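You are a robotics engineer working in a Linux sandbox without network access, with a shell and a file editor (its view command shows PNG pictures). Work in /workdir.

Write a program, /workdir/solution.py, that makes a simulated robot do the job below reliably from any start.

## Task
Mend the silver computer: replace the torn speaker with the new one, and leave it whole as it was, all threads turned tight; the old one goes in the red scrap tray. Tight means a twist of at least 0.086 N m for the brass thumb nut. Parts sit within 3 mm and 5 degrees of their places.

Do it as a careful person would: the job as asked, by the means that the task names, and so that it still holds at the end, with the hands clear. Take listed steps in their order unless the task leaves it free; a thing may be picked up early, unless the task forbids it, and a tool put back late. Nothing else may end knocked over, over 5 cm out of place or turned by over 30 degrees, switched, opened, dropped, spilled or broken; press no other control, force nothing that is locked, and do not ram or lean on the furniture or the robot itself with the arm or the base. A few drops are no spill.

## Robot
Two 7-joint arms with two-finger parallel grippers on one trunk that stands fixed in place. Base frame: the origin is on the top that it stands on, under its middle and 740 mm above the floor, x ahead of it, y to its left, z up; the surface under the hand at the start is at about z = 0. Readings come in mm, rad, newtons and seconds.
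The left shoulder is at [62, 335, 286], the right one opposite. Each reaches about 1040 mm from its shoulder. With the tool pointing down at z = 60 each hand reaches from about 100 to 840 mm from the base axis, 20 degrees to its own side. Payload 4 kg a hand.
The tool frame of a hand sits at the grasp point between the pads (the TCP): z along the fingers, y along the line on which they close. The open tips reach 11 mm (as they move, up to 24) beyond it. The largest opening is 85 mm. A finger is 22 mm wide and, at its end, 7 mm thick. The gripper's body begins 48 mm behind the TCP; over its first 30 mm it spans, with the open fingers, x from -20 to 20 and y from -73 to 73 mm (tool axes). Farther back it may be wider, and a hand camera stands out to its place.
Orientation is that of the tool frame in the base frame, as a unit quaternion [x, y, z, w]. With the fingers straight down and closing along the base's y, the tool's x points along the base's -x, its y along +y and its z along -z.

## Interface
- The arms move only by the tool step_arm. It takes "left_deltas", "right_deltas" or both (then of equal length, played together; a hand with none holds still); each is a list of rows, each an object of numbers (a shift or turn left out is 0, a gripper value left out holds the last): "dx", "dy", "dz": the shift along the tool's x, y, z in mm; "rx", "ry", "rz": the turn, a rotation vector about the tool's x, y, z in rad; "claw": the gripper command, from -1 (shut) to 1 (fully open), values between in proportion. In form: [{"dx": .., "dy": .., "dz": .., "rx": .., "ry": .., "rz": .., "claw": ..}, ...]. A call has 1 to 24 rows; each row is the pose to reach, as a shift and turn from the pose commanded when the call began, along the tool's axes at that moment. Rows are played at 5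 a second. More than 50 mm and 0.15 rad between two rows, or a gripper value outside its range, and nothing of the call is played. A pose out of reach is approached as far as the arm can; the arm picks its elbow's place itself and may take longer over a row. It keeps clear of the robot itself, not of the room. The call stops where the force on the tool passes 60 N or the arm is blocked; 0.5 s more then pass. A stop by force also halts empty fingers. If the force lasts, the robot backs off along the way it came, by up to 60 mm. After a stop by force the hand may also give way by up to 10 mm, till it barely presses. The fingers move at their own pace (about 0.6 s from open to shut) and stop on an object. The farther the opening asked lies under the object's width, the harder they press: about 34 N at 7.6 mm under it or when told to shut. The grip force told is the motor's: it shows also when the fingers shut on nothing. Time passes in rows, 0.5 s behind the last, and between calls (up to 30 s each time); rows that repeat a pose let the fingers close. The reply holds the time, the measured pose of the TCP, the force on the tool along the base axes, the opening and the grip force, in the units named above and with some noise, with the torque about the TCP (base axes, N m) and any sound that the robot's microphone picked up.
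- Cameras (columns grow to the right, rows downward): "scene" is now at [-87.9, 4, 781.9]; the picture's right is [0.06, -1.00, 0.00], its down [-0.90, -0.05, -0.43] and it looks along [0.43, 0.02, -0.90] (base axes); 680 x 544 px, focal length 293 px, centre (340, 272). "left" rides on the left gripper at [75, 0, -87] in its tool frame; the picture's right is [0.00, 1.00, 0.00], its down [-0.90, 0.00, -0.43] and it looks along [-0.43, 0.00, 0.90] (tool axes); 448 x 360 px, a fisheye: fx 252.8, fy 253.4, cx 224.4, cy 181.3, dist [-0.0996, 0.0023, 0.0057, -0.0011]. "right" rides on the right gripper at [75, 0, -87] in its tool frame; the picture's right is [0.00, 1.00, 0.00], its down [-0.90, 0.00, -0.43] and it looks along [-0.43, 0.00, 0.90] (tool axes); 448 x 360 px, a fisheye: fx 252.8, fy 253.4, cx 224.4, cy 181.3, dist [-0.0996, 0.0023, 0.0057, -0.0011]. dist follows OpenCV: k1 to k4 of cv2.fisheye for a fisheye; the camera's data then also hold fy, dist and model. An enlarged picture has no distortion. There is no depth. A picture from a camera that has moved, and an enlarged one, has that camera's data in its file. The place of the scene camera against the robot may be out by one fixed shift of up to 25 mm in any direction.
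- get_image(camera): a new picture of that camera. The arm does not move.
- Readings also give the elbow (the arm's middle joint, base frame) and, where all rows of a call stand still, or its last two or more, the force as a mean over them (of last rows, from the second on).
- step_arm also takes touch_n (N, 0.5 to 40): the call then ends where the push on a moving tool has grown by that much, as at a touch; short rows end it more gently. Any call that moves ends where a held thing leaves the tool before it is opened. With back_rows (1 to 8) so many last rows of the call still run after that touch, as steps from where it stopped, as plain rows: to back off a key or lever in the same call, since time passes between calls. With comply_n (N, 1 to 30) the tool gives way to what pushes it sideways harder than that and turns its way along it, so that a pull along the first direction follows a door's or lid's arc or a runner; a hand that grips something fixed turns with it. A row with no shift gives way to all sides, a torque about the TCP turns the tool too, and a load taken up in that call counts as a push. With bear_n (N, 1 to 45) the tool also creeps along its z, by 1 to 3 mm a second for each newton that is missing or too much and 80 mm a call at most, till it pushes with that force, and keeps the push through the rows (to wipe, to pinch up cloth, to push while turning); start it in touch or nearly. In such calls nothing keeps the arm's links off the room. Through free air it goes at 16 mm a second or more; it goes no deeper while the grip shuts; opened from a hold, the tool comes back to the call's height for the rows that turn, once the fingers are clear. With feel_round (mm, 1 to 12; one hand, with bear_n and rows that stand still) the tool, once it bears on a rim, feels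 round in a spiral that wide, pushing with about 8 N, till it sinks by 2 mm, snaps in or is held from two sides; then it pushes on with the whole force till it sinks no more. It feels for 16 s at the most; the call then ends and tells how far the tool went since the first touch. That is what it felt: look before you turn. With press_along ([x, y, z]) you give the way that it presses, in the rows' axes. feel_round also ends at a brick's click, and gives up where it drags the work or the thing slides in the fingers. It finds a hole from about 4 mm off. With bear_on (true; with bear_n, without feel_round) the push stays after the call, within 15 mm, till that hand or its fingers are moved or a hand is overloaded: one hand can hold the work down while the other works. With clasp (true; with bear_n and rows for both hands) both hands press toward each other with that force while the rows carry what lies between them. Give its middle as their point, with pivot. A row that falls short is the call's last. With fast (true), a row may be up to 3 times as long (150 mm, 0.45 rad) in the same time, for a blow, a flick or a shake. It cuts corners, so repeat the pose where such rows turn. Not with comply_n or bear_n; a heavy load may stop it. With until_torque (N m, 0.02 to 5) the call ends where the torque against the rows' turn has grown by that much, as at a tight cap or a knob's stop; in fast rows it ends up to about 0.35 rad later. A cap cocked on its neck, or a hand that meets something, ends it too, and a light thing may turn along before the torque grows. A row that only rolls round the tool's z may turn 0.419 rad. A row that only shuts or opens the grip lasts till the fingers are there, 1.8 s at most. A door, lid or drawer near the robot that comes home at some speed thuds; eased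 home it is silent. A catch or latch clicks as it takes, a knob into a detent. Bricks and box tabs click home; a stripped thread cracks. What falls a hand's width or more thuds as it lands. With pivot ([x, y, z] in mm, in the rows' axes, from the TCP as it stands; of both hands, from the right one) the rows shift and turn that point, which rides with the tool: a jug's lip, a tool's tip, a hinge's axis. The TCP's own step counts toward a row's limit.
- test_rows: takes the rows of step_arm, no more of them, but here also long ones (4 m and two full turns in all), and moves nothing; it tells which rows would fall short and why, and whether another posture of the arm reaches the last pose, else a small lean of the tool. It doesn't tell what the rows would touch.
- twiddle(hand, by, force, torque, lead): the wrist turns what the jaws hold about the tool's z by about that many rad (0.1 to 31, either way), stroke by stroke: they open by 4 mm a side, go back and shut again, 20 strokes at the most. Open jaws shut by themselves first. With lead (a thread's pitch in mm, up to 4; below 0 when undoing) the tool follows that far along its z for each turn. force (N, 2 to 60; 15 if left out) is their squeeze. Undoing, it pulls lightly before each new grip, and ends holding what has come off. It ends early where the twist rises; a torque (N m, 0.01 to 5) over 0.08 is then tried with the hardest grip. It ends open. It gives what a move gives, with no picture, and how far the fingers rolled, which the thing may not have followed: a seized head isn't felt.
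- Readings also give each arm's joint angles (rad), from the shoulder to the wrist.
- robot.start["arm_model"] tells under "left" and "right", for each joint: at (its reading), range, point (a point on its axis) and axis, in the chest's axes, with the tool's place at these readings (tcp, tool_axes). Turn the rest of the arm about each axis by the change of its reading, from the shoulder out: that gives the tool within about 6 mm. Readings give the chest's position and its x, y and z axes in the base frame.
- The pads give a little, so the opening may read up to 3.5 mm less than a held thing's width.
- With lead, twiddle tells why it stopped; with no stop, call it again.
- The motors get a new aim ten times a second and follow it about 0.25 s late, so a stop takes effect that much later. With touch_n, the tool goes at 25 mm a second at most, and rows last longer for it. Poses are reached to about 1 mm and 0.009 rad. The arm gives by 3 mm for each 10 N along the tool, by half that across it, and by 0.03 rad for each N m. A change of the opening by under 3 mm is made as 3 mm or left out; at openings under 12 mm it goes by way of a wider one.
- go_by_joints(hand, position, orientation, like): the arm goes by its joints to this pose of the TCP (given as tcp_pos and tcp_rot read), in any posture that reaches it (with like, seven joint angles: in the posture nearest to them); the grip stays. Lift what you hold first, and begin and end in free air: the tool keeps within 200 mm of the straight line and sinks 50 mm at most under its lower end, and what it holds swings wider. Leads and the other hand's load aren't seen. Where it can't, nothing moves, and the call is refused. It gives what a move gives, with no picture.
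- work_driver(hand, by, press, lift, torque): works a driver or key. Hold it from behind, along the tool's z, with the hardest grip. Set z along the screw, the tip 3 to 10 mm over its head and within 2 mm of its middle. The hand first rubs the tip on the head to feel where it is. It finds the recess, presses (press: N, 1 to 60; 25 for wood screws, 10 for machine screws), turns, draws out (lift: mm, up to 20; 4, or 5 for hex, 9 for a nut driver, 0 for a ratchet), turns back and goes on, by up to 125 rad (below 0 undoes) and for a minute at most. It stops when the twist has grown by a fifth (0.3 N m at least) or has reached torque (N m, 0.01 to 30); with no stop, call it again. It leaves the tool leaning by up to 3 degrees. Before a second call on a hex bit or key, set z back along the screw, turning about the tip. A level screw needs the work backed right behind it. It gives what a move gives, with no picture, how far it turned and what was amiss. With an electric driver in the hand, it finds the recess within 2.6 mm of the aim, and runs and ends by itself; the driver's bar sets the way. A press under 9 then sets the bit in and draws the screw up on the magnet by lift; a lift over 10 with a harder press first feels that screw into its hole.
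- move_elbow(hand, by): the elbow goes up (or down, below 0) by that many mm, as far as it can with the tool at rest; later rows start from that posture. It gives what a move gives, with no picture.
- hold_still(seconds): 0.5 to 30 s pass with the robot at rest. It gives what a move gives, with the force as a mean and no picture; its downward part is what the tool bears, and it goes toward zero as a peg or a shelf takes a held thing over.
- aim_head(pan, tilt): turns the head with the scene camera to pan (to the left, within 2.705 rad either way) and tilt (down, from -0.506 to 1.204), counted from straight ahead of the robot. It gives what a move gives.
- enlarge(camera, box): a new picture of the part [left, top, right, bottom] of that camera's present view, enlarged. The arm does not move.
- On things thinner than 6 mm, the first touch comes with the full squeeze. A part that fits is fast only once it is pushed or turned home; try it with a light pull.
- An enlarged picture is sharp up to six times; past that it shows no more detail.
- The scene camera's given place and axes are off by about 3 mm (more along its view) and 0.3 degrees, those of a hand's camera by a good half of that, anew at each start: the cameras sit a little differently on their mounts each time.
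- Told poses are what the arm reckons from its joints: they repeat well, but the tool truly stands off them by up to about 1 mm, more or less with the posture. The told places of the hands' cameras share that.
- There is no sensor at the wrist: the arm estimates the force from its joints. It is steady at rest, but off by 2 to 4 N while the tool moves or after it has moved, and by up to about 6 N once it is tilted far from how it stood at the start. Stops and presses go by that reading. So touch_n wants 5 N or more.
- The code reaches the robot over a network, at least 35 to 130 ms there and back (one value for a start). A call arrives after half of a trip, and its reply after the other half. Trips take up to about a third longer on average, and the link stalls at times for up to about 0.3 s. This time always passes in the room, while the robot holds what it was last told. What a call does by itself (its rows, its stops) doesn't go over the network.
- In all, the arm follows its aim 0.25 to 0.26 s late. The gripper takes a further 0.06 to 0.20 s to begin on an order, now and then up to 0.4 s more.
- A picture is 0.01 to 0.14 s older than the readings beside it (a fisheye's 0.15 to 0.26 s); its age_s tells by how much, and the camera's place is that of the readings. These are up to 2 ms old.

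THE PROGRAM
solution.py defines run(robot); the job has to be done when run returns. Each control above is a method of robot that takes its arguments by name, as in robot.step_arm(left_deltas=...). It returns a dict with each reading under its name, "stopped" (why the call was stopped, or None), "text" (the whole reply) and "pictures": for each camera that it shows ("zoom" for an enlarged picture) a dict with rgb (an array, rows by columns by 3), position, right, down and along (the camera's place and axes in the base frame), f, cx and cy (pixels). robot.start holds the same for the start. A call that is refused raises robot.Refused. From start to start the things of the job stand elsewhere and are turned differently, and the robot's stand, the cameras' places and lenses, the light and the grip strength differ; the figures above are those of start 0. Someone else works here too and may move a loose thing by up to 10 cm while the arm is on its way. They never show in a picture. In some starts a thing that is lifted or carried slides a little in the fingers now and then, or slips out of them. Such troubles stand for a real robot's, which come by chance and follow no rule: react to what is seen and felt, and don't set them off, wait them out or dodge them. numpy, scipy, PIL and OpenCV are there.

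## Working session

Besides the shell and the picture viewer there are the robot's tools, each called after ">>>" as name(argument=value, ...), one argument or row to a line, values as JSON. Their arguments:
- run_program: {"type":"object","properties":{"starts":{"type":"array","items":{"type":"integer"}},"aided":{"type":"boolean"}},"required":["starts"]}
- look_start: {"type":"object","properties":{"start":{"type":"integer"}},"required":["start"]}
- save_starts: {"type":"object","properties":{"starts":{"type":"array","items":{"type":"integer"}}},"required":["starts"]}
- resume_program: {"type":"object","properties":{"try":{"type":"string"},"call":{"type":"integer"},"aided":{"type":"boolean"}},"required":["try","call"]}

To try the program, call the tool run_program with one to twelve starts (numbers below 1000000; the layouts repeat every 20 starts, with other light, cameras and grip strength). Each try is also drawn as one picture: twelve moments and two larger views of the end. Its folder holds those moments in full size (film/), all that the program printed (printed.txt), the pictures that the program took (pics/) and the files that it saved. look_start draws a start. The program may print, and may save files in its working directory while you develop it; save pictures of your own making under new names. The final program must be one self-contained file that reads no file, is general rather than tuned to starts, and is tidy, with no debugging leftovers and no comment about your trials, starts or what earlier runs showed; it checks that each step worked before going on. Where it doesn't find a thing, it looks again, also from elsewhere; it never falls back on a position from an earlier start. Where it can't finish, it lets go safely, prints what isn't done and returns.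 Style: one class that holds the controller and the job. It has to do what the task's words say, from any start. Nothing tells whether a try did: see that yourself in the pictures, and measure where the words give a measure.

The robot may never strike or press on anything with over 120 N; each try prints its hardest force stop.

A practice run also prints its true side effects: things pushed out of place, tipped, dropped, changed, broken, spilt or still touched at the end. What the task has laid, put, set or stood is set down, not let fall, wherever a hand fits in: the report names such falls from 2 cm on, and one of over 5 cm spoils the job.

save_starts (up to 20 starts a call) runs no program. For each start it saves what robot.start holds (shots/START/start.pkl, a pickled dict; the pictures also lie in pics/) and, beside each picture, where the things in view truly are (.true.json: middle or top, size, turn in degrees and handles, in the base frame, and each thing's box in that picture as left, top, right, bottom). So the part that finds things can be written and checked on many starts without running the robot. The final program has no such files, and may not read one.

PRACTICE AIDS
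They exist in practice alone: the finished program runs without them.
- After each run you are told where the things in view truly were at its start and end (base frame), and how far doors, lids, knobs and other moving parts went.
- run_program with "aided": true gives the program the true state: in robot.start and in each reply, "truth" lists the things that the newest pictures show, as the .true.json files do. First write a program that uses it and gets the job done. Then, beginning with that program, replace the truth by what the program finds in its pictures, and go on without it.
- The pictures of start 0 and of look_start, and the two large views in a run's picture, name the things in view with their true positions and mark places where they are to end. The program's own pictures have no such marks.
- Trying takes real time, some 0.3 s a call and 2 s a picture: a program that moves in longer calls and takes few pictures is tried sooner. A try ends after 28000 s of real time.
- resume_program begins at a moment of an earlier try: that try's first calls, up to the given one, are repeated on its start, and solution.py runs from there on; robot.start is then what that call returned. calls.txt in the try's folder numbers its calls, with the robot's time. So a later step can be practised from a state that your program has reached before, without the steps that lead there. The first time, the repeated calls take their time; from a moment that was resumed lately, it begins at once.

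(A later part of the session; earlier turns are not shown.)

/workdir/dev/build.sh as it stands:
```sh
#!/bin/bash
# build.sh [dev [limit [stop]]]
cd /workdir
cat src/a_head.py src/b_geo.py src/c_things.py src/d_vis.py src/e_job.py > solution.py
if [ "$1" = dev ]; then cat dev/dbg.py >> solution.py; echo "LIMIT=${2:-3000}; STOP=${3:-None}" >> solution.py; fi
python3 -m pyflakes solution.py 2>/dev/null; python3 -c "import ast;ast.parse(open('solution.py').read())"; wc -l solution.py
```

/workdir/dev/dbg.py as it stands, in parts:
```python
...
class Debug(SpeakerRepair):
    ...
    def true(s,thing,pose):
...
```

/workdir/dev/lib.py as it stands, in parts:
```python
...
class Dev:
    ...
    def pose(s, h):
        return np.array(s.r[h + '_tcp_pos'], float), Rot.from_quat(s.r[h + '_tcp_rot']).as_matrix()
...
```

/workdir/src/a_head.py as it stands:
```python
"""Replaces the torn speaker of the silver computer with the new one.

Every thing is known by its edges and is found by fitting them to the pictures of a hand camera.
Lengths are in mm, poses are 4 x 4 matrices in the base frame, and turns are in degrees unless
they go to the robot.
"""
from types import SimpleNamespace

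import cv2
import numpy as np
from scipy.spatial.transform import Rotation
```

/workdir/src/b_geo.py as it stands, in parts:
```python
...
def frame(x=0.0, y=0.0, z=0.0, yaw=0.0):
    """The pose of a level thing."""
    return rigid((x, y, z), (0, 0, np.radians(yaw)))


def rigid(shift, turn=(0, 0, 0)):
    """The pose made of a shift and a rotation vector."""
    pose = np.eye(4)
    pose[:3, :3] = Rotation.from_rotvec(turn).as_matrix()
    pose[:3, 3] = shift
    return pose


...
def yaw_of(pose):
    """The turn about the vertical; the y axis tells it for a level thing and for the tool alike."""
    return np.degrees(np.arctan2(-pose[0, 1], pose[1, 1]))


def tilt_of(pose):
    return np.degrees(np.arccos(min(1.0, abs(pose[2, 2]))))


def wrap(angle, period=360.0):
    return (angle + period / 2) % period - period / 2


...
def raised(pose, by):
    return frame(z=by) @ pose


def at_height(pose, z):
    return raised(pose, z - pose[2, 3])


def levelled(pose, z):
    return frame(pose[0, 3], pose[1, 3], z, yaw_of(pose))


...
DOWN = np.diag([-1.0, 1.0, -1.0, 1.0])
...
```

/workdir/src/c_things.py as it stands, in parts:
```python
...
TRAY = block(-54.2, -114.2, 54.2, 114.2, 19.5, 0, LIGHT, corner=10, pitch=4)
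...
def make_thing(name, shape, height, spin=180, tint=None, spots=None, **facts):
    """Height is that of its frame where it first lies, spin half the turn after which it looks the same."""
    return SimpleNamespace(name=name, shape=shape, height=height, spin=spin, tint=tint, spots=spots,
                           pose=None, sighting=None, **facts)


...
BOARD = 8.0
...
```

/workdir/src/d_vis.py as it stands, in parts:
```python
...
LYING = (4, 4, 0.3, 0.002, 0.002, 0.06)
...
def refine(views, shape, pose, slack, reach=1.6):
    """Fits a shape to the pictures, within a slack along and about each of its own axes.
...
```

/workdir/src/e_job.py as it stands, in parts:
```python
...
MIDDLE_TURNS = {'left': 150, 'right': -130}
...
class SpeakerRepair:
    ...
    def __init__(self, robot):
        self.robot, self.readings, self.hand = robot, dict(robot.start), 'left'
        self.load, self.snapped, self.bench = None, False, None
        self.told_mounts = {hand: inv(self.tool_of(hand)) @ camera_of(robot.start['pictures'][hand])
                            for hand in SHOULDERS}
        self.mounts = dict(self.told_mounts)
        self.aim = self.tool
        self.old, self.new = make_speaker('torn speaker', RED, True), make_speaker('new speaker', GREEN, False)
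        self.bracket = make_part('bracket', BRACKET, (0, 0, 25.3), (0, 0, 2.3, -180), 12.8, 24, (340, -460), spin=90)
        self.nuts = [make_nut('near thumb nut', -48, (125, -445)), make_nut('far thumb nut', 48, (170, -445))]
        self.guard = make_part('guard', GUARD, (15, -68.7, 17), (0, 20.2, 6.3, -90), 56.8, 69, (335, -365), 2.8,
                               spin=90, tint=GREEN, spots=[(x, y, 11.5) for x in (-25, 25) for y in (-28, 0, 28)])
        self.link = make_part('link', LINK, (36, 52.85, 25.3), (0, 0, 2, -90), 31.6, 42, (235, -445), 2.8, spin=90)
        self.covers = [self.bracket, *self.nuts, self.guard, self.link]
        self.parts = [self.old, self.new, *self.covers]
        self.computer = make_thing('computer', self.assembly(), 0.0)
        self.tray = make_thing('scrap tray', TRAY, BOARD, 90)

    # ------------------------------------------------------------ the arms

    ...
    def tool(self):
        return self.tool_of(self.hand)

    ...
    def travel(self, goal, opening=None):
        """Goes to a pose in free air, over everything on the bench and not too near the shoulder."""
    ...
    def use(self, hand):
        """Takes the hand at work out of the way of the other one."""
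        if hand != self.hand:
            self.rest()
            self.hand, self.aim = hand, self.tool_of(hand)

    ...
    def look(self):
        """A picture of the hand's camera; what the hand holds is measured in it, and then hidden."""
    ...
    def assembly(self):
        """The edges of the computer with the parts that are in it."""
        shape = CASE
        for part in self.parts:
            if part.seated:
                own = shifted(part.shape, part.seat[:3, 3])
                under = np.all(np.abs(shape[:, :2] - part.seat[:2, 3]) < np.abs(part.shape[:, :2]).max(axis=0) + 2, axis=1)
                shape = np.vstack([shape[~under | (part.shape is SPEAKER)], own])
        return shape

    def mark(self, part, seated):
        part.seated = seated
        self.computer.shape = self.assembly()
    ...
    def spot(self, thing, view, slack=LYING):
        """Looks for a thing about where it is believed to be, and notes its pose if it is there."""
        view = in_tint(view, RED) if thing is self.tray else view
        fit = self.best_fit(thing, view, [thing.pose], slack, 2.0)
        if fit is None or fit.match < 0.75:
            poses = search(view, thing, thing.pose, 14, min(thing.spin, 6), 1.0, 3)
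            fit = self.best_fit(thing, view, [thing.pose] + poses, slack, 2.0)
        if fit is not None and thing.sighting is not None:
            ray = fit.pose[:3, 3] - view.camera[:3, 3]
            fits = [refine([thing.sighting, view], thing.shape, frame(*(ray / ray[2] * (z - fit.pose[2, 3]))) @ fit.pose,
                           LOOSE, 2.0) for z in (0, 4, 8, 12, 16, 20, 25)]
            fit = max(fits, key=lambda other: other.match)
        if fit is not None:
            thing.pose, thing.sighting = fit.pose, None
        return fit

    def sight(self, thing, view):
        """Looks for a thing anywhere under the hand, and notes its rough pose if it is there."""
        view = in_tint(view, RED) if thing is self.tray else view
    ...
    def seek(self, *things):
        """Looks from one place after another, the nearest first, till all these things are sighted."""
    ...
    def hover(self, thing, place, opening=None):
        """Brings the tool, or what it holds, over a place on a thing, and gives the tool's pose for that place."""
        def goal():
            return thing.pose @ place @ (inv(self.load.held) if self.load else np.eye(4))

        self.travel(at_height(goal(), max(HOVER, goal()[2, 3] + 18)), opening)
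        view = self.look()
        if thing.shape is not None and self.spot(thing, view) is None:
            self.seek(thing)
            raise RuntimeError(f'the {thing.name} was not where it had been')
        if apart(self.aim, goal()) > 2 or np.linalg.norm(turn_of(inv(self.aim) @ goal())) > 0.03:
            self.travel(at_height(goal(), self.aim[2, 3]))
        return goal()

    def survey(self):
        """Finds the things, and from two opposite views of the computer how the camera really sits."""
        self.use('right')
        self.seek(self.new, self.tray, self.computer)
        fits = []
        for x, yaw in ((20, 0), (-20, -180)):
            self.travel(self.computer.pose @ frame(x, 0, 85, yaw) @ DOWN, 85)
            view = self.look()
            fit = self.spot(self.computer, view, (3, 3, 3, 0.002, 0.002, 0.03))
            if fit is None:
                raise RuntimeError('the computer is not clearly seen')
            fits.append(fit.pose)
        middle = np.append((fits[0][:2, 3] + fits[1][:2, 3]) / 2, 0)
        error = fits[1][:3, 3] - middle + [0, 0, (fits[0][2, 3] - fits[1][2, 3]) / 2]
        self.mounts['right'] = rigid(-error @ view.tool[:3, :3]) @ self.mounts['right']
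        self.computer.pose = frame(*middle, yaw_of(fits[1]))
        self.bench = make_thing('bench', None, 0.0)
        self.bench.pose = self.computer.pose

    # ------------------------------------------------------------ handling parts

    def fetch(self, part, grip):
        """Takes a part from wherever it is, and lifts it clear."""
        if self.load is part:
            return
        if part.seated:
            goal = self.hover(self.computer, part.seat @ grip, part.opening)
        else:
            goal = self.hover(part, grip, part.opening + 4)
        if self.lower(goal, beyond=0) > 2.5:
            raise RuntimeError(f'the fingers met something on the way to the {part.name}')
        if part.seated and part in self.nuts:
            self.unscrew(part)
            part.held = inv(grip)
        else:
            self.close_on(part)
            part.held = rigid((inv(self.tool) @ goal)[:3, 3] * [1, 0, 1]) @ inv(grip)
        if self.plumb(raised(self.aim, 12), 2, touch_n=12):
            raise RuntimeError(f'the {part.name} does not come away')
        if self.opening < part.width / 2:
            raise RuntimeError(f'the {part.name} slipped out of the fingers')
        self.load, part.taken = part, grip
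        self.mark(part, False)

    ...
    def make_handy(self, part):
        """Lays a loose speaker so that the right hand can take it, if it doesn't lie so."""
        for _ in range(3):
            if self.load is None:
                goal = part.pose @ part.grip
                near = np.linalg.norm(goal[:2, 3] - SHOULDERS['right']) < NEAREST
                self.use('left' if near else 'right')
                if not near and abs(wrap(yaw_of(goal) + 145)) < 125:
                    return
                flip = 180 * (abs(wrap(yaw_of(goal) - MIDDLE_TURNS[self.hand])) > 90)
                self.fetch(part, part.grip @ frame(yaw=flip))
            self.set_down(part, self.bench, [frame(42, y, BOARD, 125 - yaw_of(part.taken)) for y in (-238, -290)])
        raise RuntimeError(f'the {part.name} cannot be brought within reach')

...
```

```bash
cd /workdir; for s in 18 0 4 7 15; do echo "--- $s"; grep -v "^ *[0-9]* *[0-9.]*     [smt]" runs/018_start$s/log.txt | sed 's/TRUE ([^)]*)//' | cut -c1-150 | head -24; done
```

```text
--- 18
   0    0.0 ===== survey real 0
   5   11.3 v0 sight new speaker NOT FOUND 
   5   11.3 v0 sight scrap tray NOT FOUND 
   5   11.3 v0 sight computer (199.2,80.7,0.2 y-0.3 t0.0) seen 0.98 match 0.59  tilt 0 ERR -1.8 0.7 0.2 -0.3
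   7   15.0 v1 sight new speaker (170.5,-197.1,10.2 y167.0 t0.1) seen 0.98 match 0.84  tilt 0 ERR -1.5 0.9 2.2 -1.0
   7   15.0 v1 sight scrap tray (384.0,-189.1,11.3 y0.1 t0.5) seen 0.89 match 1.00  tilt 0 ERR -2.1 1.9 3.3 0.1
   9   19.1 v2 spot computer (197.6,78.7,2.6 y-0.0 t0.0) seen 0.96 match 0.83  tilt 0 ERR -3.4 -1.3 2.6 -0.0
  12   26.2 v3 spot computer (201.7,79.4,2.6 y-0.0 t0.0) seen 0.97 match 0.88  tilt 0 ERR 0.7 -0.6 2.6 -0.0
  12   26.2 ===== make_handy new speaker real 20
  17   39.6 v4 spot new speaker (172.2,-200.6,13.5 y167.7 t1.3) seen 0.96 match 0.57  tilt 0 ERR 0.2 -2.5 5.5 -0.3
  20   44.5   lower gap -0.9 off [1.1 0.1]
  21   45.6 !!!!! RuntimeError('the fingers did not close on the new speaker')
  25   50.1 v5 spot new speaker (172.3,-201.2,13.2 y170.1 t1.4) seen 0.94 match 0.76  tilt 0 ERR 1.3 -2.1 5.2 0.1
  28   55.2   lower gap -0.4 off [0.4 0.5]
  29   56.5 !!!!! RuntimeError('the fingers did not close on the new speaker')
  33   61.1 v6 spot new speaker (173.1,-201.6,13.1 y169.2 t1.3) seen 0.95 match 0.77  tilt 0 ERR 1.1 -2.4 5.1 0.2
  35   65.0   lower gap -0.3 off [0.2 0. ]
  36   66.8 !!!!! RuntimeError('the fingers did not close on the new speaker')
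  40   71.4 v7 spot new speaker (171.5,-201.8,12.8 y170.9 t1.3) seen 0.94 match 0.84  tilt 0 ERR 1.5 -1.7 4.8 -0.1
  43   76.6   lower gap -0.0 off [ 0.1 -0.5]
  44   78.0 !!!!! RuntimeError('the fingers did not close on the new speaker')
  48   82.0 v8 spot new speaker (171.1,-201.9,12.6 y171.0 t1.3) seen 0.95 match 0.84  tilt 0 ERR 1.1 -1.8 4.6 -0.0
  50   85.7   lower gap 0.1 off [-0.3 -0.3]
  51   87.1 !!!!! RuntimeError('the fingers did not close on the new speaker')
--- 0
   0    0.0 ===== survey real 0
   6   13.6 v0 sight new speaker NOT FOUND 
   6   13.6 v0 sight scrap tray NOT FOUND 
   6   13.6 v0 sight computer (249.0,133.8,0.4 y0.1 t0.0) seen 0.98 match 0.83  tilt 0 ERR -2.0 3.8 0.4 0.1
   8   17.4 v1 sight new speaker (218.6,-140.1,8.7 y-54.7 t0.1) seen 1.00 match 0.96  tilt 0 ERR -1.4 2.9 0.7 -0.7
   8   17.4 v1 sight scrap tray (434.2,-137.0,9.2 y0.3 t0.4) seen 0.94 match 1.00  tilt 0 ERR -1.9 4.0 1.2 0.3
  10   21.5 v2 spot computer (249.2,129.7,1.1 y0.1 t0.0) seen 0.96 match 0.87  tilt 0 ERR -1.8 -0.3 1.1 0.1
  13   28.7 v3 spot computer (252.5,133.3,1.4 y0.1 t0.0) seen 0.96 match 0.89  tilt 0 ERR 1.5 3.3 1.4 0.1
  13   28.7 ===== make_handy new speaker real 21
  19   43.3 v4 spot new speaker (218.8,-145.1,7.1 y-54.9 t0.2) seen 1.00 match 0.52  tilt 0 ERR -1.2 -2.1 -0.9 -0.9
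  22   48.9   lower gap 0.4 off [-0.  -0.2]
  27   57.6 v5 load new speaker (293.4,-108.3,44.8 y-144.1 t0.1) seen 0.82 match 0.87  tilt 1 ERR -2.6 -0.3 -0.2 -0.1
  27   57.6       in hand [ 2.3 -0.7  0.4] [-0.1  0.  -0.1]
  30   63.6   lower gap -0.9 off [-0.5  0.5]
  34   68.0 v6 spot new speaker (291.1,-107.1,8.0 y-144.6 t0.0) seen 0.94 match 0.90  tilt 0 ERR -1.9 -0.1 -0.0 -0.6
  38   77.6 ===== fetch_new real 58
  40   82.6 v7 spot new speaker (293.2,-105.6,8.0 y-144.5 t0.0) seen 0.93 match 0.92  tilt 0 ERR 0.2 1.4 0.0 -0.5
  43   87.8   lower gap 0.1 off [-0.3 -0.1]
  48   97.9 v8 load new speaker (311.1,-116.9,43.5 y-0.2 t0.3) seen 0.85 match 0.90  tilt 1 ERR 0.1 2.1 0.5 -0.2
  48   97.9       in hand [1.  0.5 1. ] [0.  0.6 0.3]
  50  102.1   lower gap 1.1 off [0.2 0.1]
  51  103.0 ===== rest real 80
--- 4
   0    0.0 ===== survey real 0
   4   10.9 v0 sight new speaker NOT FOUND 
   4   10.9 v0 sight scrap tray (384.7,-42.6,8.3 y0.0 t0.0) seen 0.68 match 0.58  tilt 0 ERR -1.3 48.4 0.3 0.0
   4   10.9 v0 sight computer (199.9,182.9,0.2 y-0.2 t0.0) seen 0.84 match 0.83  tilt 0 ERR -1.1 2.9 0.2 -0.2
   6   14.8 v1 sight new speaker (151.8,-94.5,8.3 y15.7 t0.1) seen 1.00 match 0.92  tilt 0 ERR -1.2 3.5 0.3 -0.3
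   8   18.7 v2 spot computer (199.4,180.6,0.7 y-0.1 t0.1) seen 0.96 match 0.88  tilt 0 ERR -1.6 0.6 0.7 -0.1
  11   25.3 v3 spot computer (202.1,181.9,0.8 y-0.1 t0.1) seen 0.97 match 0.89  tilt 0 ERR 1.1 1.9 0.8 -0.1
  11   25.3 ===== make_handy new speaker real 18
  17   40.3 v4 spot new speaker (152.5,-98.0,7.7 y15.9 t0.5) seen 1.00 match 0.67  tilt 0 ERR -0.5 0.1 -0.3 -0.1
  20   45.4   lower gap -0.4 off [ 0.5 -0.1]
  25   52.2 v5 load new speaker (241.1,-56.7,44.7 y35.3 t1.1) seen 0.45 match 0.83  tilt 1 ERR -0.8 0.3 0.7 -0.7
  25   52.2       in hand [ 0.5 -1.2  0.3] [ 1.700e+00  1.000e-01 -1.799e+02]
  27   56.9   lower gap -0.4 off [ 0.  -0.2]
  31   61.5 v6 spot new speaker (240.2,-57.9,7.9 y35.5 t0.0) seen 0.84 match 0.83  tilt 0 ERR -0.8 0.1 -0.1 -0.5
  35   70.3 ===== fetch_new real 53
  37   73.7 v7 spot new speaker (240.8,-56.0,7.9 y35.2 t0.0) seen 0.95 match 0.94  tilt 0 ERR -0.2 2.0 -0.1 -0.8
  39   77.5   lower gap 0.0 off [-0.2  0. ]
  44   84.9 v8 load new speaker (258.4,-68.7,44.0 y0.4 t1.5) seen 0.86 match 0.83  tilt 3 ERR -0.5 1.5 6.0 -0.6
  44   84.9       in hand [ 0.6  1.  -0.4] [ 0.1 -1.4 -0.3]
  46   89.6   lower gap 1.1 off [-0.1 -0.3]
  47   90.5 ===== rest real 72
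--- 7
   0    0.0 ===== survey real 0
   5   12.0 v0 sight new speaker NOT FOUND 
   5   12.0 v0 sight scrap tray NOT FOUND 
   5   12.0 v0 sight computer (200.3,130.0,0.3 y-0.2 t0.0) seen 0.99 match 0.67  tilt 0 ERR -0.7 0.0 0.3 -0.2
   7   15.9 v1 sight new speaker (190.8,-171.1,9.4 y-161.1 t0.4) seen 0.97 match 0.90  tilt 0 ERR -0.2 0.9 1.4 -1.1
   7   15.9 v1 sight scrap tray (385.6,-140.1,10.3 y0.0 t0.7) seen 0.93 match 1.00  tilt 0 ERR -0.5 0.9 2.3 0.0
   9   20.0 v2 spot computer (201.4,130.4,2.3 y-0.1 t0.0) seen 0.94 match 0.89  tilt 0 ERR 0.4 0.4 2.3 -0.1
  12   26.7 v3 spot computer (200.9,131.4,2.6 y-0.1 t0.0) seen 0.96 match 0.88  tilt 0 ERR -0.1 1.4 2.6 -0.1
  12   26.7 ===== make_handy new speaker real 21
  17   39.8 v4 spot new speaker (187.7,-172.9,3.7 y-161.6 t0.6) seen 0.97 match 0.60  tilt 0 ERR -3.3 -0.9 -4.3 -1.6
  20   45.3   lower gap -0.6 off [-0.1  0.3]
  25   52.4 v5 load new speaker (240.8,-107.8,48.9 y-143.6 t1.0) seen 0.86 match 0.78  tilt 2 ERR -3.2 -1.7 2.9 -0.6
  25   52.4       in hand [ 1.6  1.7 -3.8] [-0.   1.1 -1.3]
  27   57.8   lower gap -0.6 off [0.3 0.6]
  31   62.4 v6 spot new speaker (242.2,-107.3,8.4 y-144.6 t0.1) seen 0.93 match 0.86  tilt 0 ERR -3.8 -2.3 0.4 -0.6
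  35   71.7 ===== fetch_new real 56
  37   76.7 v7 spot new speaker (245.8,-104.6,8.3 y-144.4 t0.0) seen 0.94 match 0.91  tilt 0 ERR -0.2 0.4 0.3 -0.4
  40   81.9   lower gap 0.6 off [0.2 0.3]
  45   92.2 v8 load new speaker (260.9,-117.0,43.1 y-0.9 t0.7) seen 0.86 match 0.88  tilt 1 ERR -0.1 1.0 1.1 -0.9
  45   92.2       in hand [0.5 0.2 1.7] [-0.   0.9  0.8]
  47   96.6   lower gap 1.9 off [ 0.3 -0.2]
  48   97.8 ===== rest real 80
--- 15
   0    0.0 ===== survey real 0
   6   14.2 v0 sight new speaker NOT FOUND 
   6   14.2 v0 sight scrap tray NOT FOUND 
   6   14.2 v0 sight computer (200.9,81.0,0.1 y-0.0 t0.0) seen 0.98 match 0.77  tilt 0 ERR -0.1 1.0 0.1 -0.0
   8   18.2 v1 sight new speaker (248.7,-182.5,7.8 y-0.4 t0.4) seen 1.00 match 0.99  tilt 0 ERR -0.3 0.5 -0.2 -0.4
   8   18.2 v1 sight scrap tray (386.0,-189.2,8.7 y0.2 t0.3) seen 0.89 match 1.00  tilt 0 ERR -0.0 1.8 0.7 0.2
  10   22.4 v2 spot computer (200.6,81.3,1.2 y0.0 t0.1) seen 0.95 match 0.79  tilt 0 ERR -0.4 1.3 1.2 0.0
  13   29.3 v3 spot computer (200.0,80.8,1.3 y0.0 t0.0) seen 0.96 match 0.84  tilt 0 ERR -1.0 0.8 1.3 0.0
  13   29.3 ===== make_handy new speaker real 21
  18   42.8 v4 spot new speaker (248.4,-182.4,8.1 y-0.7 t0.6) seen 1.00 match 0.79  tilt 0 ERR -0.6 0.6 0.1 -0.7
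  20   47.1   lower gap -0.1 off [-0.5  0.1]
  25   54.5 v5 load new speaker (241.0,-157.5,44.5 y35.1 t1.0) seen 0.39 match 0.70  tilt 1 ERR -1.1 -0.4 1.5 0.1
  25   54.5       in hand [-0.7  0.5 -1.3] [  -1.9    0.2 -179.6]
  27   60.1   lower gap 0.2 off [0.1 0. ]
  31   64.6 v6 spot new speaker (240.6,-157.6,8.3 y36.0 t0.0) seen 0.84 match 0.72  tilt 0 ERR -1.4 0.4 0.3 -1.0
  34   73.4 ===== fetch_new real 56
  36   76.5 v7 spot new speaker (241.5,-156.7,7.9 y36.2 t0.0) seen 0.95 match 0.93  tilt 0 ERR -0.5 1.3 -0.1 -0.8
  38   80.5   lower gap -0.2 off [-0.  -0.3]
  43   87.8 v8 load new speaker (259.3,-169.2,44.0 y-0.3 t1.1) seen 0.87 match 0.92  tilt 1 ERR -0.7 0.7 1.0 -0.3
  43   87.8       in hand [-0.5  0.2  1. ] [-0.1  1.   0.5]
  45   92.7   lower gap -0.2 off [ 0.6 -0.2]
  46   93.7 ===== rest real 75
```

```bash
cd /workdir; python3 - <<'EOF'
import re
p='src/e_job.py'; s=open(p).read()
old=s[s.index("    def survey(self):"):s.index("    # ------------------------------------------------------------ handling parts")]
new='''    def overlook(self, x, y, yaw):
        """Gives the pose at which the computer shows from a place above it."""
        self.travel(self.computer.pose @ frame(x, y, 85, yaw) @ DOWN, 85)
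        if self.spot(self.computer, self.look(), (3, 3, 3, 0.002, 0.002, 0.03)) is None:
            raise RuntimeError('the computer is not clearly seen')
        return self.computer.pose

    def align_camera(self, shown, true):
        """Corrects where the camera sits on the hand, by how far it has just misplaced the computer."""
        error = (shown[:3, 3] - true[:3, 3]) @ self.tool[:3, :3]
        if np.linalg.norm(error) > 8:
            raise RuntimeError('the computer has moved between two looks')
        self.mounts[self.hand] = rigid(-error) @ self.mounts[self.hand]
        self.computer.pose = true

    def survey(self):
        """Finds the things, and from two opposite views of the computer how the camera really sits."""
        self.use('right')
        self.seek(self.computer)
        first, second = self.overlook(20, 0, 0), self.overlook(-20, 0, -180)
        middle = (first[:3, 3] + second[:3, 3]) / 2
        self.align_camera(at_height(second, middle[2]), frame(*middle[:2], 0, yaw_of(second)))
        self.bench.pose = self.computer.pose
        self.seek(self.new, self.tray)

'''
s=s.replace(old,new)
s=s.replace("""        self.load, self.snapped, self.bench = None, False, None
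""","""        self.load, self.snapped = None, False
""")
s=s.replace("""        self.tray = make_thing('scrap tray', TRAY, BOARD, 90)
""","""        self.tray = make_thing('scrap tray', TRAY, BOARD, 90)
        self.bench = make_thing('bench', None, 0.0)
""")
s=s.replace("""                flip = 180 * (abs(wrap(yaw_of(goal) - MIDDLE_TURNS[self.hand])) > 90)
                self.fetch(part, part.grip @ frame(yaw=flip))
""","""                if near:
                    known = self.computer.pose
                    self.align_camera(self.overlook(60, -60, 150), known)
                flip = 180 * (abs(wrap(yaw_of(goal) - MIDDLE_TURNS[self.hand])) > 90)
                self.fetch(part, raised(part.grip @ frame(yaw=flip), -2.5))
""")
s=s.replace("""            fit = max(fits, key=lambda other: other.match)
        if fit is not None:
            thing.pose, thing.sighting = fit.pose, None
""","""            fit = max(fits, key=lambda other: other.match)
            for level in (0, BOARD):
                if abs(fit.pose[2, 3] - level) < 2.5 and tilt_of(fit.pose) < 2:
                    fit = refine([view], thing.shape, levelled(fit.pose, level), LYING, 2.0)
        if fit is not None:
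            thing.pose, thing.sighting = fit.pose, None
""")
s=s.replace("""        if part.seated:
            goal = self.hover(self.computer, part.seat @ grip, part.opening)
        else:
            goal = self.hover(part, grip, part.opening + 4)
""","""        if part.seated:
            goal = self.hover(self.computer, part.seat @ grip, part.opening)
        else:
            if part.missed:
                self.seek(part)
            part.missed = True
            goal = self.hover(part, grip, part.opening + 4)
""")
s=s.replace("""        self.load, part.taken = part, grip
""","""        self.load, part.taken, part.missed = part, grip, False
""")
s=s.replace("""        if thing.shape is not None and self.spot(thing, view) is None:
            self.seek(thing)
""","""        if thing.shape is not None and self.spot(thing, view) is None:
            thing.missed = False
            self.seek(thing)
""")
open(p,'w').write(s)
p='src/c_things.py'; s=open(p).read()
s=s.replace("pose=None, sighting=None, **facts)","pose=None, sighting=None, missed=False, **facts)")
open(p,'w').write(s)
EOF
dev/build.sh dev 5000
```

```text
971 solution.py
```

>>> run_program(
  starts=[0,1,4,5,6,8,9,18],
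  aided=true,
)

```text
start 0: the program ran to its end; ended at 940 s after 400 calls; force stops 0; side effects: none; picture: runs/019_start0/film.png
truly, at the start (base frame, mm): new speaker middle [220.0, -143.0, 14.0], turned -144.0 degrees; speaker bracket middle [251.0, 130.0, 30.0], turned -90.0 degrees; brass thumb nut middle [203.0, 130.0, 33.0], turned -90.0 degrees; brass thumb nut middle [299.0, 130.0, 33.0], turned -90.0 degrees; green speaker guard middle [266.0, 61.0, 23.0], turned -90.0 degrees; white speaker link middle [287.0, 183.0, 30.0], turned -90.0 degrees; torn speaker middle [253.0, 115.0, 20.0], turned -90.0 degrees; red scrap tray top [436.0, -141.0, 12.0], turned -90.0 degrees; speaker leaflet middle [630.0, 207.0, 133.0], turned -89.0 degrees; red scrap tray middle [436.0, -141.0, 18.0], turned -90.0 degrees; silver computer middle [309.0, 189.0, 22.0], turned -90.0 degrees; repair work board middle [351.0, 159.0, 4.0], turned -90.0 degrees
truly, at the end (base frame, mm): new speaker middle [252.0, 118.0, 20.0], turned -90.0 degrees; speaker bracket middle [250.0, 132.0, 30.0], turned -91.0 degrees; green speaker guard middle [265.0, 64.0, 23.0], turned -90.0 degrees; white speaker link middle [287.0, 186.0, 30.0], turned -90.0 degrees; torn speaker middle [429.0, -138.0, 18.0], turned -89.0 degrees; red scrap tray top [436.0, -140.0, 12.0], turned -90.0 degrees; red scrap tray middle [436.0, -140.0, 18.0], turned -90.0 degrees; purple cloth middle [375.0, 710.0, 14.0], its own corners [[257.0, 761.0, 12.0], [280.0, 652.0, 1.0], [426.0, 612.0, 1.0], [464.0, 821.0, 1.0]], 34% lying open
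Trouble: the bracket does not go into its seat.
Trouble: the guard was not where it had been.
The speaker is replaced.
calls 400 real 1252

start 1: the program ran to its end; ended at 404 s after 194 calls; force stops 0; side effects: none; picture: runs/019_start1/film.png
truly, at the start (base frame, mm): new speaker middle [173.0, -146.0, 14.0], turned 160.0 degrees; speaker bracket middle [201.0, 130.0, 30.0], turned -90.0 degrees; brass thumb nut middle [153.0, 130.0, 33.0], turned -90.0 degrees; brass thumb nut middle [249.0, 130.0, 33.0], turned -90.0 degrees; green speaker guard middle [216.0, 61.0, 23.0], turned -90.0 degrees; white speaker link middle [237.0, 183.0, 30.0], turned -90.0 degrees; torn speaker middle [203.0, 115.0, 20.0], turned -90.0 degrees; red scrap tray top [386.0, -141.0, 12.0], turned -90.0 degrees; red scrap tray middle [386.0, -141.0, 18.0], turned -90.0 degrees; speaker leaflet middle [567.0, 170.0, 133.0], turned -90.0 degrees; silver computer middle [259.0, 189.0, 22.0], turned -90.0 degrees; repair work board middle [301.0, 159.0, 4.0], turned -90.0 degrees
truly, at the end (base frame, mm): new speaker middle [173.0, -146.0, 14.0], turned 160.0 degrees; speaker bracket middle [542.0, -329.0, 5.0], turned -90.0 degrees; brass thumb nut middle [324.0, -315.0, 5.0], turned -157.0 degrees; brass thumb nut middle [368.0, -315.0, 5.0], turned -157.0 degrees; green speaker guard middle [534.0, -235.0, 6.0], turned -90.0 degrees; white speaker link middle [434.0, -316.0, 4.0], turned -90.0 degrees; torn speaker middle [380.0, -137.0, 18.0], turned -90.0 degrees; red scrap tray top [386.0, -141.0, 12.0], turned -90.0 degrees; red scrap tray middle [386.0, -141.0, 18.0], turned -90.0 degrees; purple cloth middle [325.0, 710.0, 14.0], its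 own corners [[208.0, 761.0, 12.0], [230.0, 651.0, 1.0], [376.0, 612.0, 1.0], [414.0, 821.0, 1.0]], 34% lying open
Trouble: the left hand did not get where it was to go.
Trouble: the left hand did not get where it was to go.
Trouble: the left hand did not get where it was to go.
Trouble: the left hand did not get where it was to go.
Trouble: the left hand did not get where it was to go.
Trouble: the left hand did not get where it was to go.
Trouble: the left hand did not get where it was to go.
Not done: fit the new speaker; fit the bracket; fit the near thumb nut; tighten the near thumb nut; fit the far thumb nut; tighten the far thumb nut; fit the guard; fit the link.
calls 194 real 568

start 4: the program ran to its end; ended at 475 s after 246 calls; force stops 0; side effects: none; picture: runs/019_start4/film.png
truly, at the start (base frame, mm): new speaker middle [153.0, -98.0, 14.0], turned -74.0 degrees; speaker bracket middle [201.0, 180.0, 30.0], turned -90.0 degrees; brass thumb nut middle [153.0, 180.0, 33.0], turned -90.0 degrees; brass thumb nut middle [249.0, 180.0, 33.0], turned -90.0 degrees; green speaker guard middle [216.0, 111.0, 23.0], turned -90.0 degrees; white speaker link middle [237.0, 233.0, 30.0], turned -90.0 degrees; torn speaker middle [203.0, 165.0, 20.0], turned -90.0 degrees; red scrap tray top [386.0, -91.0, 12.0], turned -90.0 degrees; speaker leaflet middle [575.0, 245.0, 133.0], turned -88.0 degrees; red scrap tray middle [386.0, -91.0, 18.0], turned -90.0 degrees; purple cloth middle [325.0, 760.0, 14.0], its own corners [[208.0, 811.0, 12.0], [230.0, 701.0, 1.0], [376.0, 662.0, 1.0], [414.0, 871.0, 1.0]], 34% lying open; silver computer middle [259.0, 239.0, 22.0], turned -90.0 degrees; repair work board middle [301.0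, 209.0, 4.0], turned -90.0 degrees
truly, at the end (base frame, mm): new speaker middle [153.0, -98.0, 14.0], turned -74.0 degrees; speaker bracket middle [539.0, -278.0, 5.0], turned -90.0 degrees; brass thumb nut middle [323.0, -264.0, 5.0], turned -157.0 degrees; brass thumb nut middle [368.0, -265.0, 5.0], turned -157.0 degrees; green speaker guard middle [533.0, -185.0, 6.0], turned -90.0 degrees; white speaker link middle [435.0, -265.0, 4.0], turned -90.0 degrees; torn speaker middle [378.0, -15.0, 23.0], turned -89.0 degrees; red scrap tray top [385.0, -90.0, 12.0], turned -90.0 degrees; red scrap tray middle [385.0, -90.0, 18.0], turned -90.0 degrees; purple cloth middle [325.0, 760.0, 14.0], its own corners [[208.0, 811.0, 12.0], [230.0, 701.0, 1.0], [376.0, 662.0, 1.0], [414.0, 871.0, 1.0]], 34% lying open; speaker leaflet middle [575.0, 245.0, 133.0], turned -88.0 degrees
Trouble: the bracket slipped out of the fingers.
Trouble: the bracket was not where it had been.
Trouble: the fingers did not close on the bracket.
Trouble: the torn speaker did not stay where it was put.
Trouble: the torn speaker did not stay where it was put.
Trouble: the torn speaker was not where it had been.
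Trouble: the torn speaker was not where it had been.
Trouble: the torn speaker was not where it had been.
Trouble: the torn speaker was not where it had been.
Trouble: the torn speaker was not where it had been.
Not done: lay the torn speaker in the scrap tray; fit the new speaker; fit the bracket; fit the near thumb nut; tighten the near thumb nut; fit the far thumb nut; tighten the far thumb nut; fit the guard; fit the link.
calls 246 real 636

start 5: the program ran to its end; ended at 423 s after 216 calls; force stops 0; side effects: none; picture: runs/019_start5/film.png
truly, at the start (base frame, mm): new speaker middle [249.0, -177.0, 14.0], turned -71.0 degrees; speaker bracket middle [251.0, 80.0, 30.0], turned -90.0 degrees; brass thumb nut middle [203.0, 80.0, 33.0], turned -90.0 degrees; brass thumb nut middle [299.0, 80.0, 33.0], turned -90.0 degrees; green speaker guard middle [266.0, 11.0, 23.0], turned -90.0 degrees; white speaker link middle [287.0, 133.0, 30.0], turned -90.0 degrees; torn speaker middle [253.0, 65.0, 20.0], turned -90.0 degrees; red scrap tray top [436.0, -191.0, 12.0], turned -90.0 degrees; speaker leaflet middle [623.0, 106.0, 133.0], turned -90.0 degrees; red scrap tray middle [436.0, -191.0, 18.0], turned -90.0 degrees; silver computer middle [309.0, 139.0, 22.0], turned -90.0 degrees; repair work board middle [351.0, 109.0, 4.0], turned -90.0 degrees
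truly, at the end (base frame, mm): new speaker middle [249.0, -176.0, 14.0], turned -71.0 degrees; speaker bracket middle [592.0, -376.0, 5.0], turned -89.0 degrees; brass thumb nut middle [374.0, -364.0, 5.0], turned -157.0 degrees; brass thumb nut middle [419.0, -365.0, 5.0], turned -158.0 degrees; green speaker guard middle [585.0, -284.0, 6.0], turned -90.0 degrees; white speaker link middle [487.0, -364.0, 4.0], turned -90.0 degrees; torn speaker middle [437.0, -190.0, 18.0], turned -77.0 degrees; red scrap tray top [436.0, -190.0, 12.0], turned -90.0 degrees; red scrap tray middle [436.0, -190.0, 18.0], turned -90.0 degrees; purple cloth middle [375.0, 660.0, 14.0], its own corners [[257.0, 711.0, 12.0], [280.0, 602.0, 1.0], [426.0, 562.0, 1.0], [464.0, 771.0, 1.0]], 34% lying open; speaker leaflet middle [623.0, 106.0, 133.0], turned -90.0 degrees
Trouble: the torn speaker did not stay where it was put.
Trouble: the right hand did not get where it was to go.
Trouble: the torn speaker slipped out of the fingers.
Trouble: the torn speaker was not where it had been.
Trouble: the fingers met something on the way to the torn speaker.
Trouble: the fingers met something on the way to the torn speaker.
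Trouble: the fingers met something on the way to the torn speaker.
Not done: lay the torn speaker in the scrap tray; fit the new speaker; fit the bracket; fit the near thumb nut; tighten the near thumb nut; fit the far thumb nut; tighten the far thumb nut; fit the guard; fit the link.
calls 216 real 568

start 6: the program ran to its end; ended at 811 s after 451 calls; force stops 0; side effects: none; picture: runs/019_start6/film.png
truly, at the start (base frame, mm): new speaker middle [198.0, -134.0, 14.0], turned -71.0 degrees; speaker bracket middle [251.0, 130.0, 30.0], turned -90.0 degrees; brass thumb nut middle [203.0, 130.0, 33.0], turned -90.0 degrees; brass thumb nut middle [299.0, 130.0, 33.0], turned -90.0 degrees; green speaker guard middle [266.0, 61.0, 23.0], turned -90.0 degrees; white speaker link middle [287.0, 183.0, 30.0], turned -90.0 degrees; torn speaker middle [253.0, 115.0, 20.0], turned -90.0 degrees; red scrap tray top [436.0, -141.0, 12.0], turned -90.0 degrees; red scrap tray middle [436.0, -141.0, 18.0], turned -90.0 degrees; speaker leaflet middle [617.0, 170.0, 133.0], turned -90.0 degrees; silver computer middle [309.0, 189.0, 22.0], turned -90.0 degrees; repair work board middle [351.0, 159.0, 4.0], turned -90.0 degrees
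truly, at the end (base frame, mm): new speaker middle [253.0, 116.0, 20.0], turned -90.0 degrees; speaker bracket middle [594.0, -327.0, 5.0], turned 90.0 degrees; brass thumb nut middle [376.0, -311.0, 5.0], turned -157.0 degrees; brass thumb nut middle [421.0, -313.0, 5.0], turned -158.0 degrees; green speaker guard middle [587.0, -233.0, 6.0], turned -90.0 degrees; white speaker link middle [487.0, -313.0, 4.0], turned -89.0 degrees; torn speaker middle [440.0, -137.0, 18.0], turned -89.0 degrees; red scrap tray top [446.0, -141.0, 12.0], turned -90.0 degrees; red scrap tray middle [446.0, -141.0, 18.0], turned -90.0 degrees; purple cloth middle [375.0, 710.0, 14.0], its own corners [[257.0, 761.0, 12.0], [280.0, 652.0, 1.0], [426.0, 612.0, 1.0], [464.0, 821.0, 1.0]], 34% lying open
Trouble: the bracket slipped out of the fingers.
Trouble: the bracket was not where it had been.
Trouble: the bracket was not where it had been.
Trouble: the fingers did not close on the bracket.
Trouble: the bracket was not where it had been.
Trouble: the fingers did not close on the bracket.
Trouble: the fingers did not close on the new speaker.
Trouble: the bracket slipped out of the fingers.
Trouble: the bracket was not where it had been.
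Trouble: the bracket does not go into its seat.
Trouble: the bracket does not go into its seat.
Trouble: the bracket does not go into its seat.
Trouble: the bracket does not go into its seat.
Trouble: the bracket does not go into its seat.
Not done: fit the bracket; fit the near thumb nut; tighten the near thumb nut; fit the far thumb nut; tighten the far thumb nut; fit the guard; fit the link.
calls 451 real 1040

start 8: the program ran to its end; ended at 1085 s after 463 calls; force stops 0; side effects: none; picture: runs/019_start8/film.png
truly, at the start (base frame, mm): new speaker middle [241.0, -181.0, 14.0], turned -11.0 degrees; speaker bracket middle [251.0, 130.0, 30.0], turned -90.0 degrees; brass thumb nut middle [203.0, 130.0, 33.0], turned -90.0 degrees; brass thumb nut middle [299.0, 130.0, 33.0], turned -90.0 degrees; green speaker guard middle [266.0, 61.0, 23.0], turned -90.0 degrees; white speaker link middle [287.0, 183.0, 30.0], turned -90.0 degrees; torn speaker middle [253.0, 115.0, 20.0], turned -90.0 degrees; red scrap tray top [436.0, -141.0, 12.0], turned -90.0 degrees; speaker leaflet middle [617.0, 170.0, 133.0], turned -90.0 degrees; silver computer middle [309.0, 189.0, 22.0], turned -90.0 degrees; repair work board middle [351.0, 159.0, 4.0], turned -90.0 degrees; red scrap tray middle [436.0, -141.0, 18.0], turned -90.0 degrees
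truly, at the end (base frame, mm): new speaker middle [255.0, 111.0, 20.0], turned -90.0 degrees; speaker bracket middle [252.0, 127.0, 30.0], turned -90.0 degrees; brass thumb nut middle [204.0, 127.0, 33.0], turned 12.0 degrees; brass thumb nut middle [300.0, 128.0, 33.0], turned 127.0 degrees; green speaker guard middle [268.0, 59.0, 23.0], turned -90.0 degrees; white speaker link middle [288.0, 181.0, 31.0], turned -90.0 degrees; torn speaker middle [432.0, -139.0, 18.0], turned -89.0 degrees; red scrap tray top [436.0, -141.0, 12.0], turned -90.0 degrees; red scrap tray middle [436.0, -141.0, 18.0], turned -90.0 degrees; purple cloth middle [375.0, 710.0, 14.0], its own corners [[257.0, 761.0, 12.0], [280.0, 652.0, 1.0], [426.0, 612.0, 1.0], [464.0, 821.0, 1.0]], 34% lying open
Trouble: the new speaker slipped out of the fingers.
Trouble: the bracket does not go into its seat.
Trouble: the bracket slipped out of the fingers.
Trouble: the bracket does not go into its seat.
Trouble: the hand is caught.
The speaker is replaced.
calls 463 real 1477

start 9: the program ran to its end; ended at 996 s after 425 calls; force stops 0; side effects: none; picture: runs/019_start9/film.png
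truly, at the start (base frame, mm): new speaker middle [267.0, -129.0, 14.0], turned -99.0 degrees; speaker bracket middle [251.0, 130.0, 30.0], turned -90.0 degrees; brass thumb nut middle [203.0, 130.0, 33.0], turned -90.0 degrees; brass thumb nut middle [299.0, 130.0, 33.0], turned -90.0 degrees; green speaker guard middle [266.0, 61.0, 23.0], turned -90.0 degrees; white speaker link middle [287.0, 183.0, 30.0], turned -90.0 degrees; torn speaker middle [253.0, 115.0, 20.0], turned -90.0 degrees; red scrap tray top [436.0, -141.0, 12.0], turned -90.0 degrees; speaker leaflet middle [622.0, 167.0, 133.0], turned -90.0 degrees; red scrap tray middle [436.0, -141.0, 18.0], turned -90.0 degrees; silver computer middle [309.0, 189.0, 22.0], turned -90.0 degrees; repair work board middle [351.0, 159.0, 4.0], turned -90.0 degrees
truly, at the end (base frame, mm): new speaker middle [258.0, 112.0, 20.0], turned -89.0 degrees; speaker bracket middle [256.0, 127.0, 30.0], turned -89.0 degrees; brass thumb nut middle [208.0, 127.0, 33.0], turned 85.0 degrees; brass thumb nut middle [304.0, 129.0, 33.0], turned 134.0 degrees; green speaker guard middle [272.0, 59.0, 23.0], turned -89.0 degrees; white speaker link middle [291.0, 181.0, 30.0], turned -89.0 degrees; torn speaker middle [433.0, -138.0, 18.0], turned -90.0 degrees; red scrap tray top [436.0, -141.0, 12.0], turned -90.0 degrees; red scrap tray middle [436.0, -141.0, 18.0], turned -90.0 degrees; purple cloth middle [375.0, 710.0, 14.0], its own corners [[257.0, 761.0, 12.0], [280.0, 652.0, 1.0], [426.0, 612.0, 1.0], [464.0, 821.0, 1.0]], 34% lying open
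Trouble: the near thumb nut does not go into its seat.
Trouble: the far thumb nut does not go into its seat.
The speaker is replaced.
calls 425 real 1416

start 18: the program ran to its end; ended at 1134 s after 493 calls; force stops 0; side effects: none; picture: runs/019_start18/film.png
truly, at the start (base frame, mm): new speaker middle [172.0, -198.0, 14.0], turned 78.0 degrees; speaker bracket middle [201.0, 80.0, 30.0], turned -90.0 degrees; brass thumb nut middle [153.0, 80.0, 33.0], turned -90.0 degrees; brass thumb nut middle [249.0, 80.0, 33.0], turned -90.0 degrees; green speaker guard middle [216.0, 11.0, 23.0], turned -90.0 degrees; white speaker link middle [237.0, 133.0, 30.0], turned -90.0 degrees; torn speaker middle [203.0, 65.0, 20.0], turned -90.0 degrees; red scrap tray top [386.0, -191.0, 12.0], turned -90.0 degrees; red scrap tray middle [386.0, -191.0, 18.0], turned -90.0 degrees; speaker leaflet middle [574.0, 117.0, 133.0], turned -90.0 degrees; repair work board middle [301.0, 109.0, 4.0], turned -90.0 degrees; silver computer middle [259.0, 139.0, 22.0], turned -90.0 degrees
truly, at the end (base frame, mm): new speaker middle [199.0, 65.0, 20.0], turned -90.0 degrees; speaker bracket middle [197.0, 80.0, 30.0], turned -91.0 degrees; brass thumb nut middle [149.0, 81.0, 33.0], turned 63.0 degrees; brass thumb nut middle [245.0, 80.0, 33.0], turned 154.0 degrees; green speaker guard middle [212.0, 12.0, 23.0], turned -90.0 degrees; white speaker link middle [234.0, 134.0, 30.0], turned -91.0 degrees; torn speaker middle [380.0, -191.0, 18.0], turned -89.0 degrees; red scrap tray top [386.0, -191.0, 12.0], turned -90.0 degrees; red scrap tray middle [386.0, -191.0, 18.0], turned -90.0 degrees; purple cloth middle [325.0, 660.0, 14.0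], its own corners [[207.0, 711.0, 12.0], [230.0, 602.0, 1.0], [376.0, 562.0, 1.0], [414.0, 771.0, 1.0]], 34% lying open; speaker leaflet middle [574.0, 117.0, 133.0], turned -90.0 degrees
Trouble: the guard does not come away.
Trouble: the bracket does not go into its seat.
Trouble: the bracket does not go into its seat.
Trouble: the bracket does not go into its seat.
Trouble: the near thumb nut does not go into its seat.
Trouble: the right hand did not get where it was to go.
Trouble: the hand is caught.
Trouble: the hand is caught.
The speaker is replaced.
calls 493 real 1462
```

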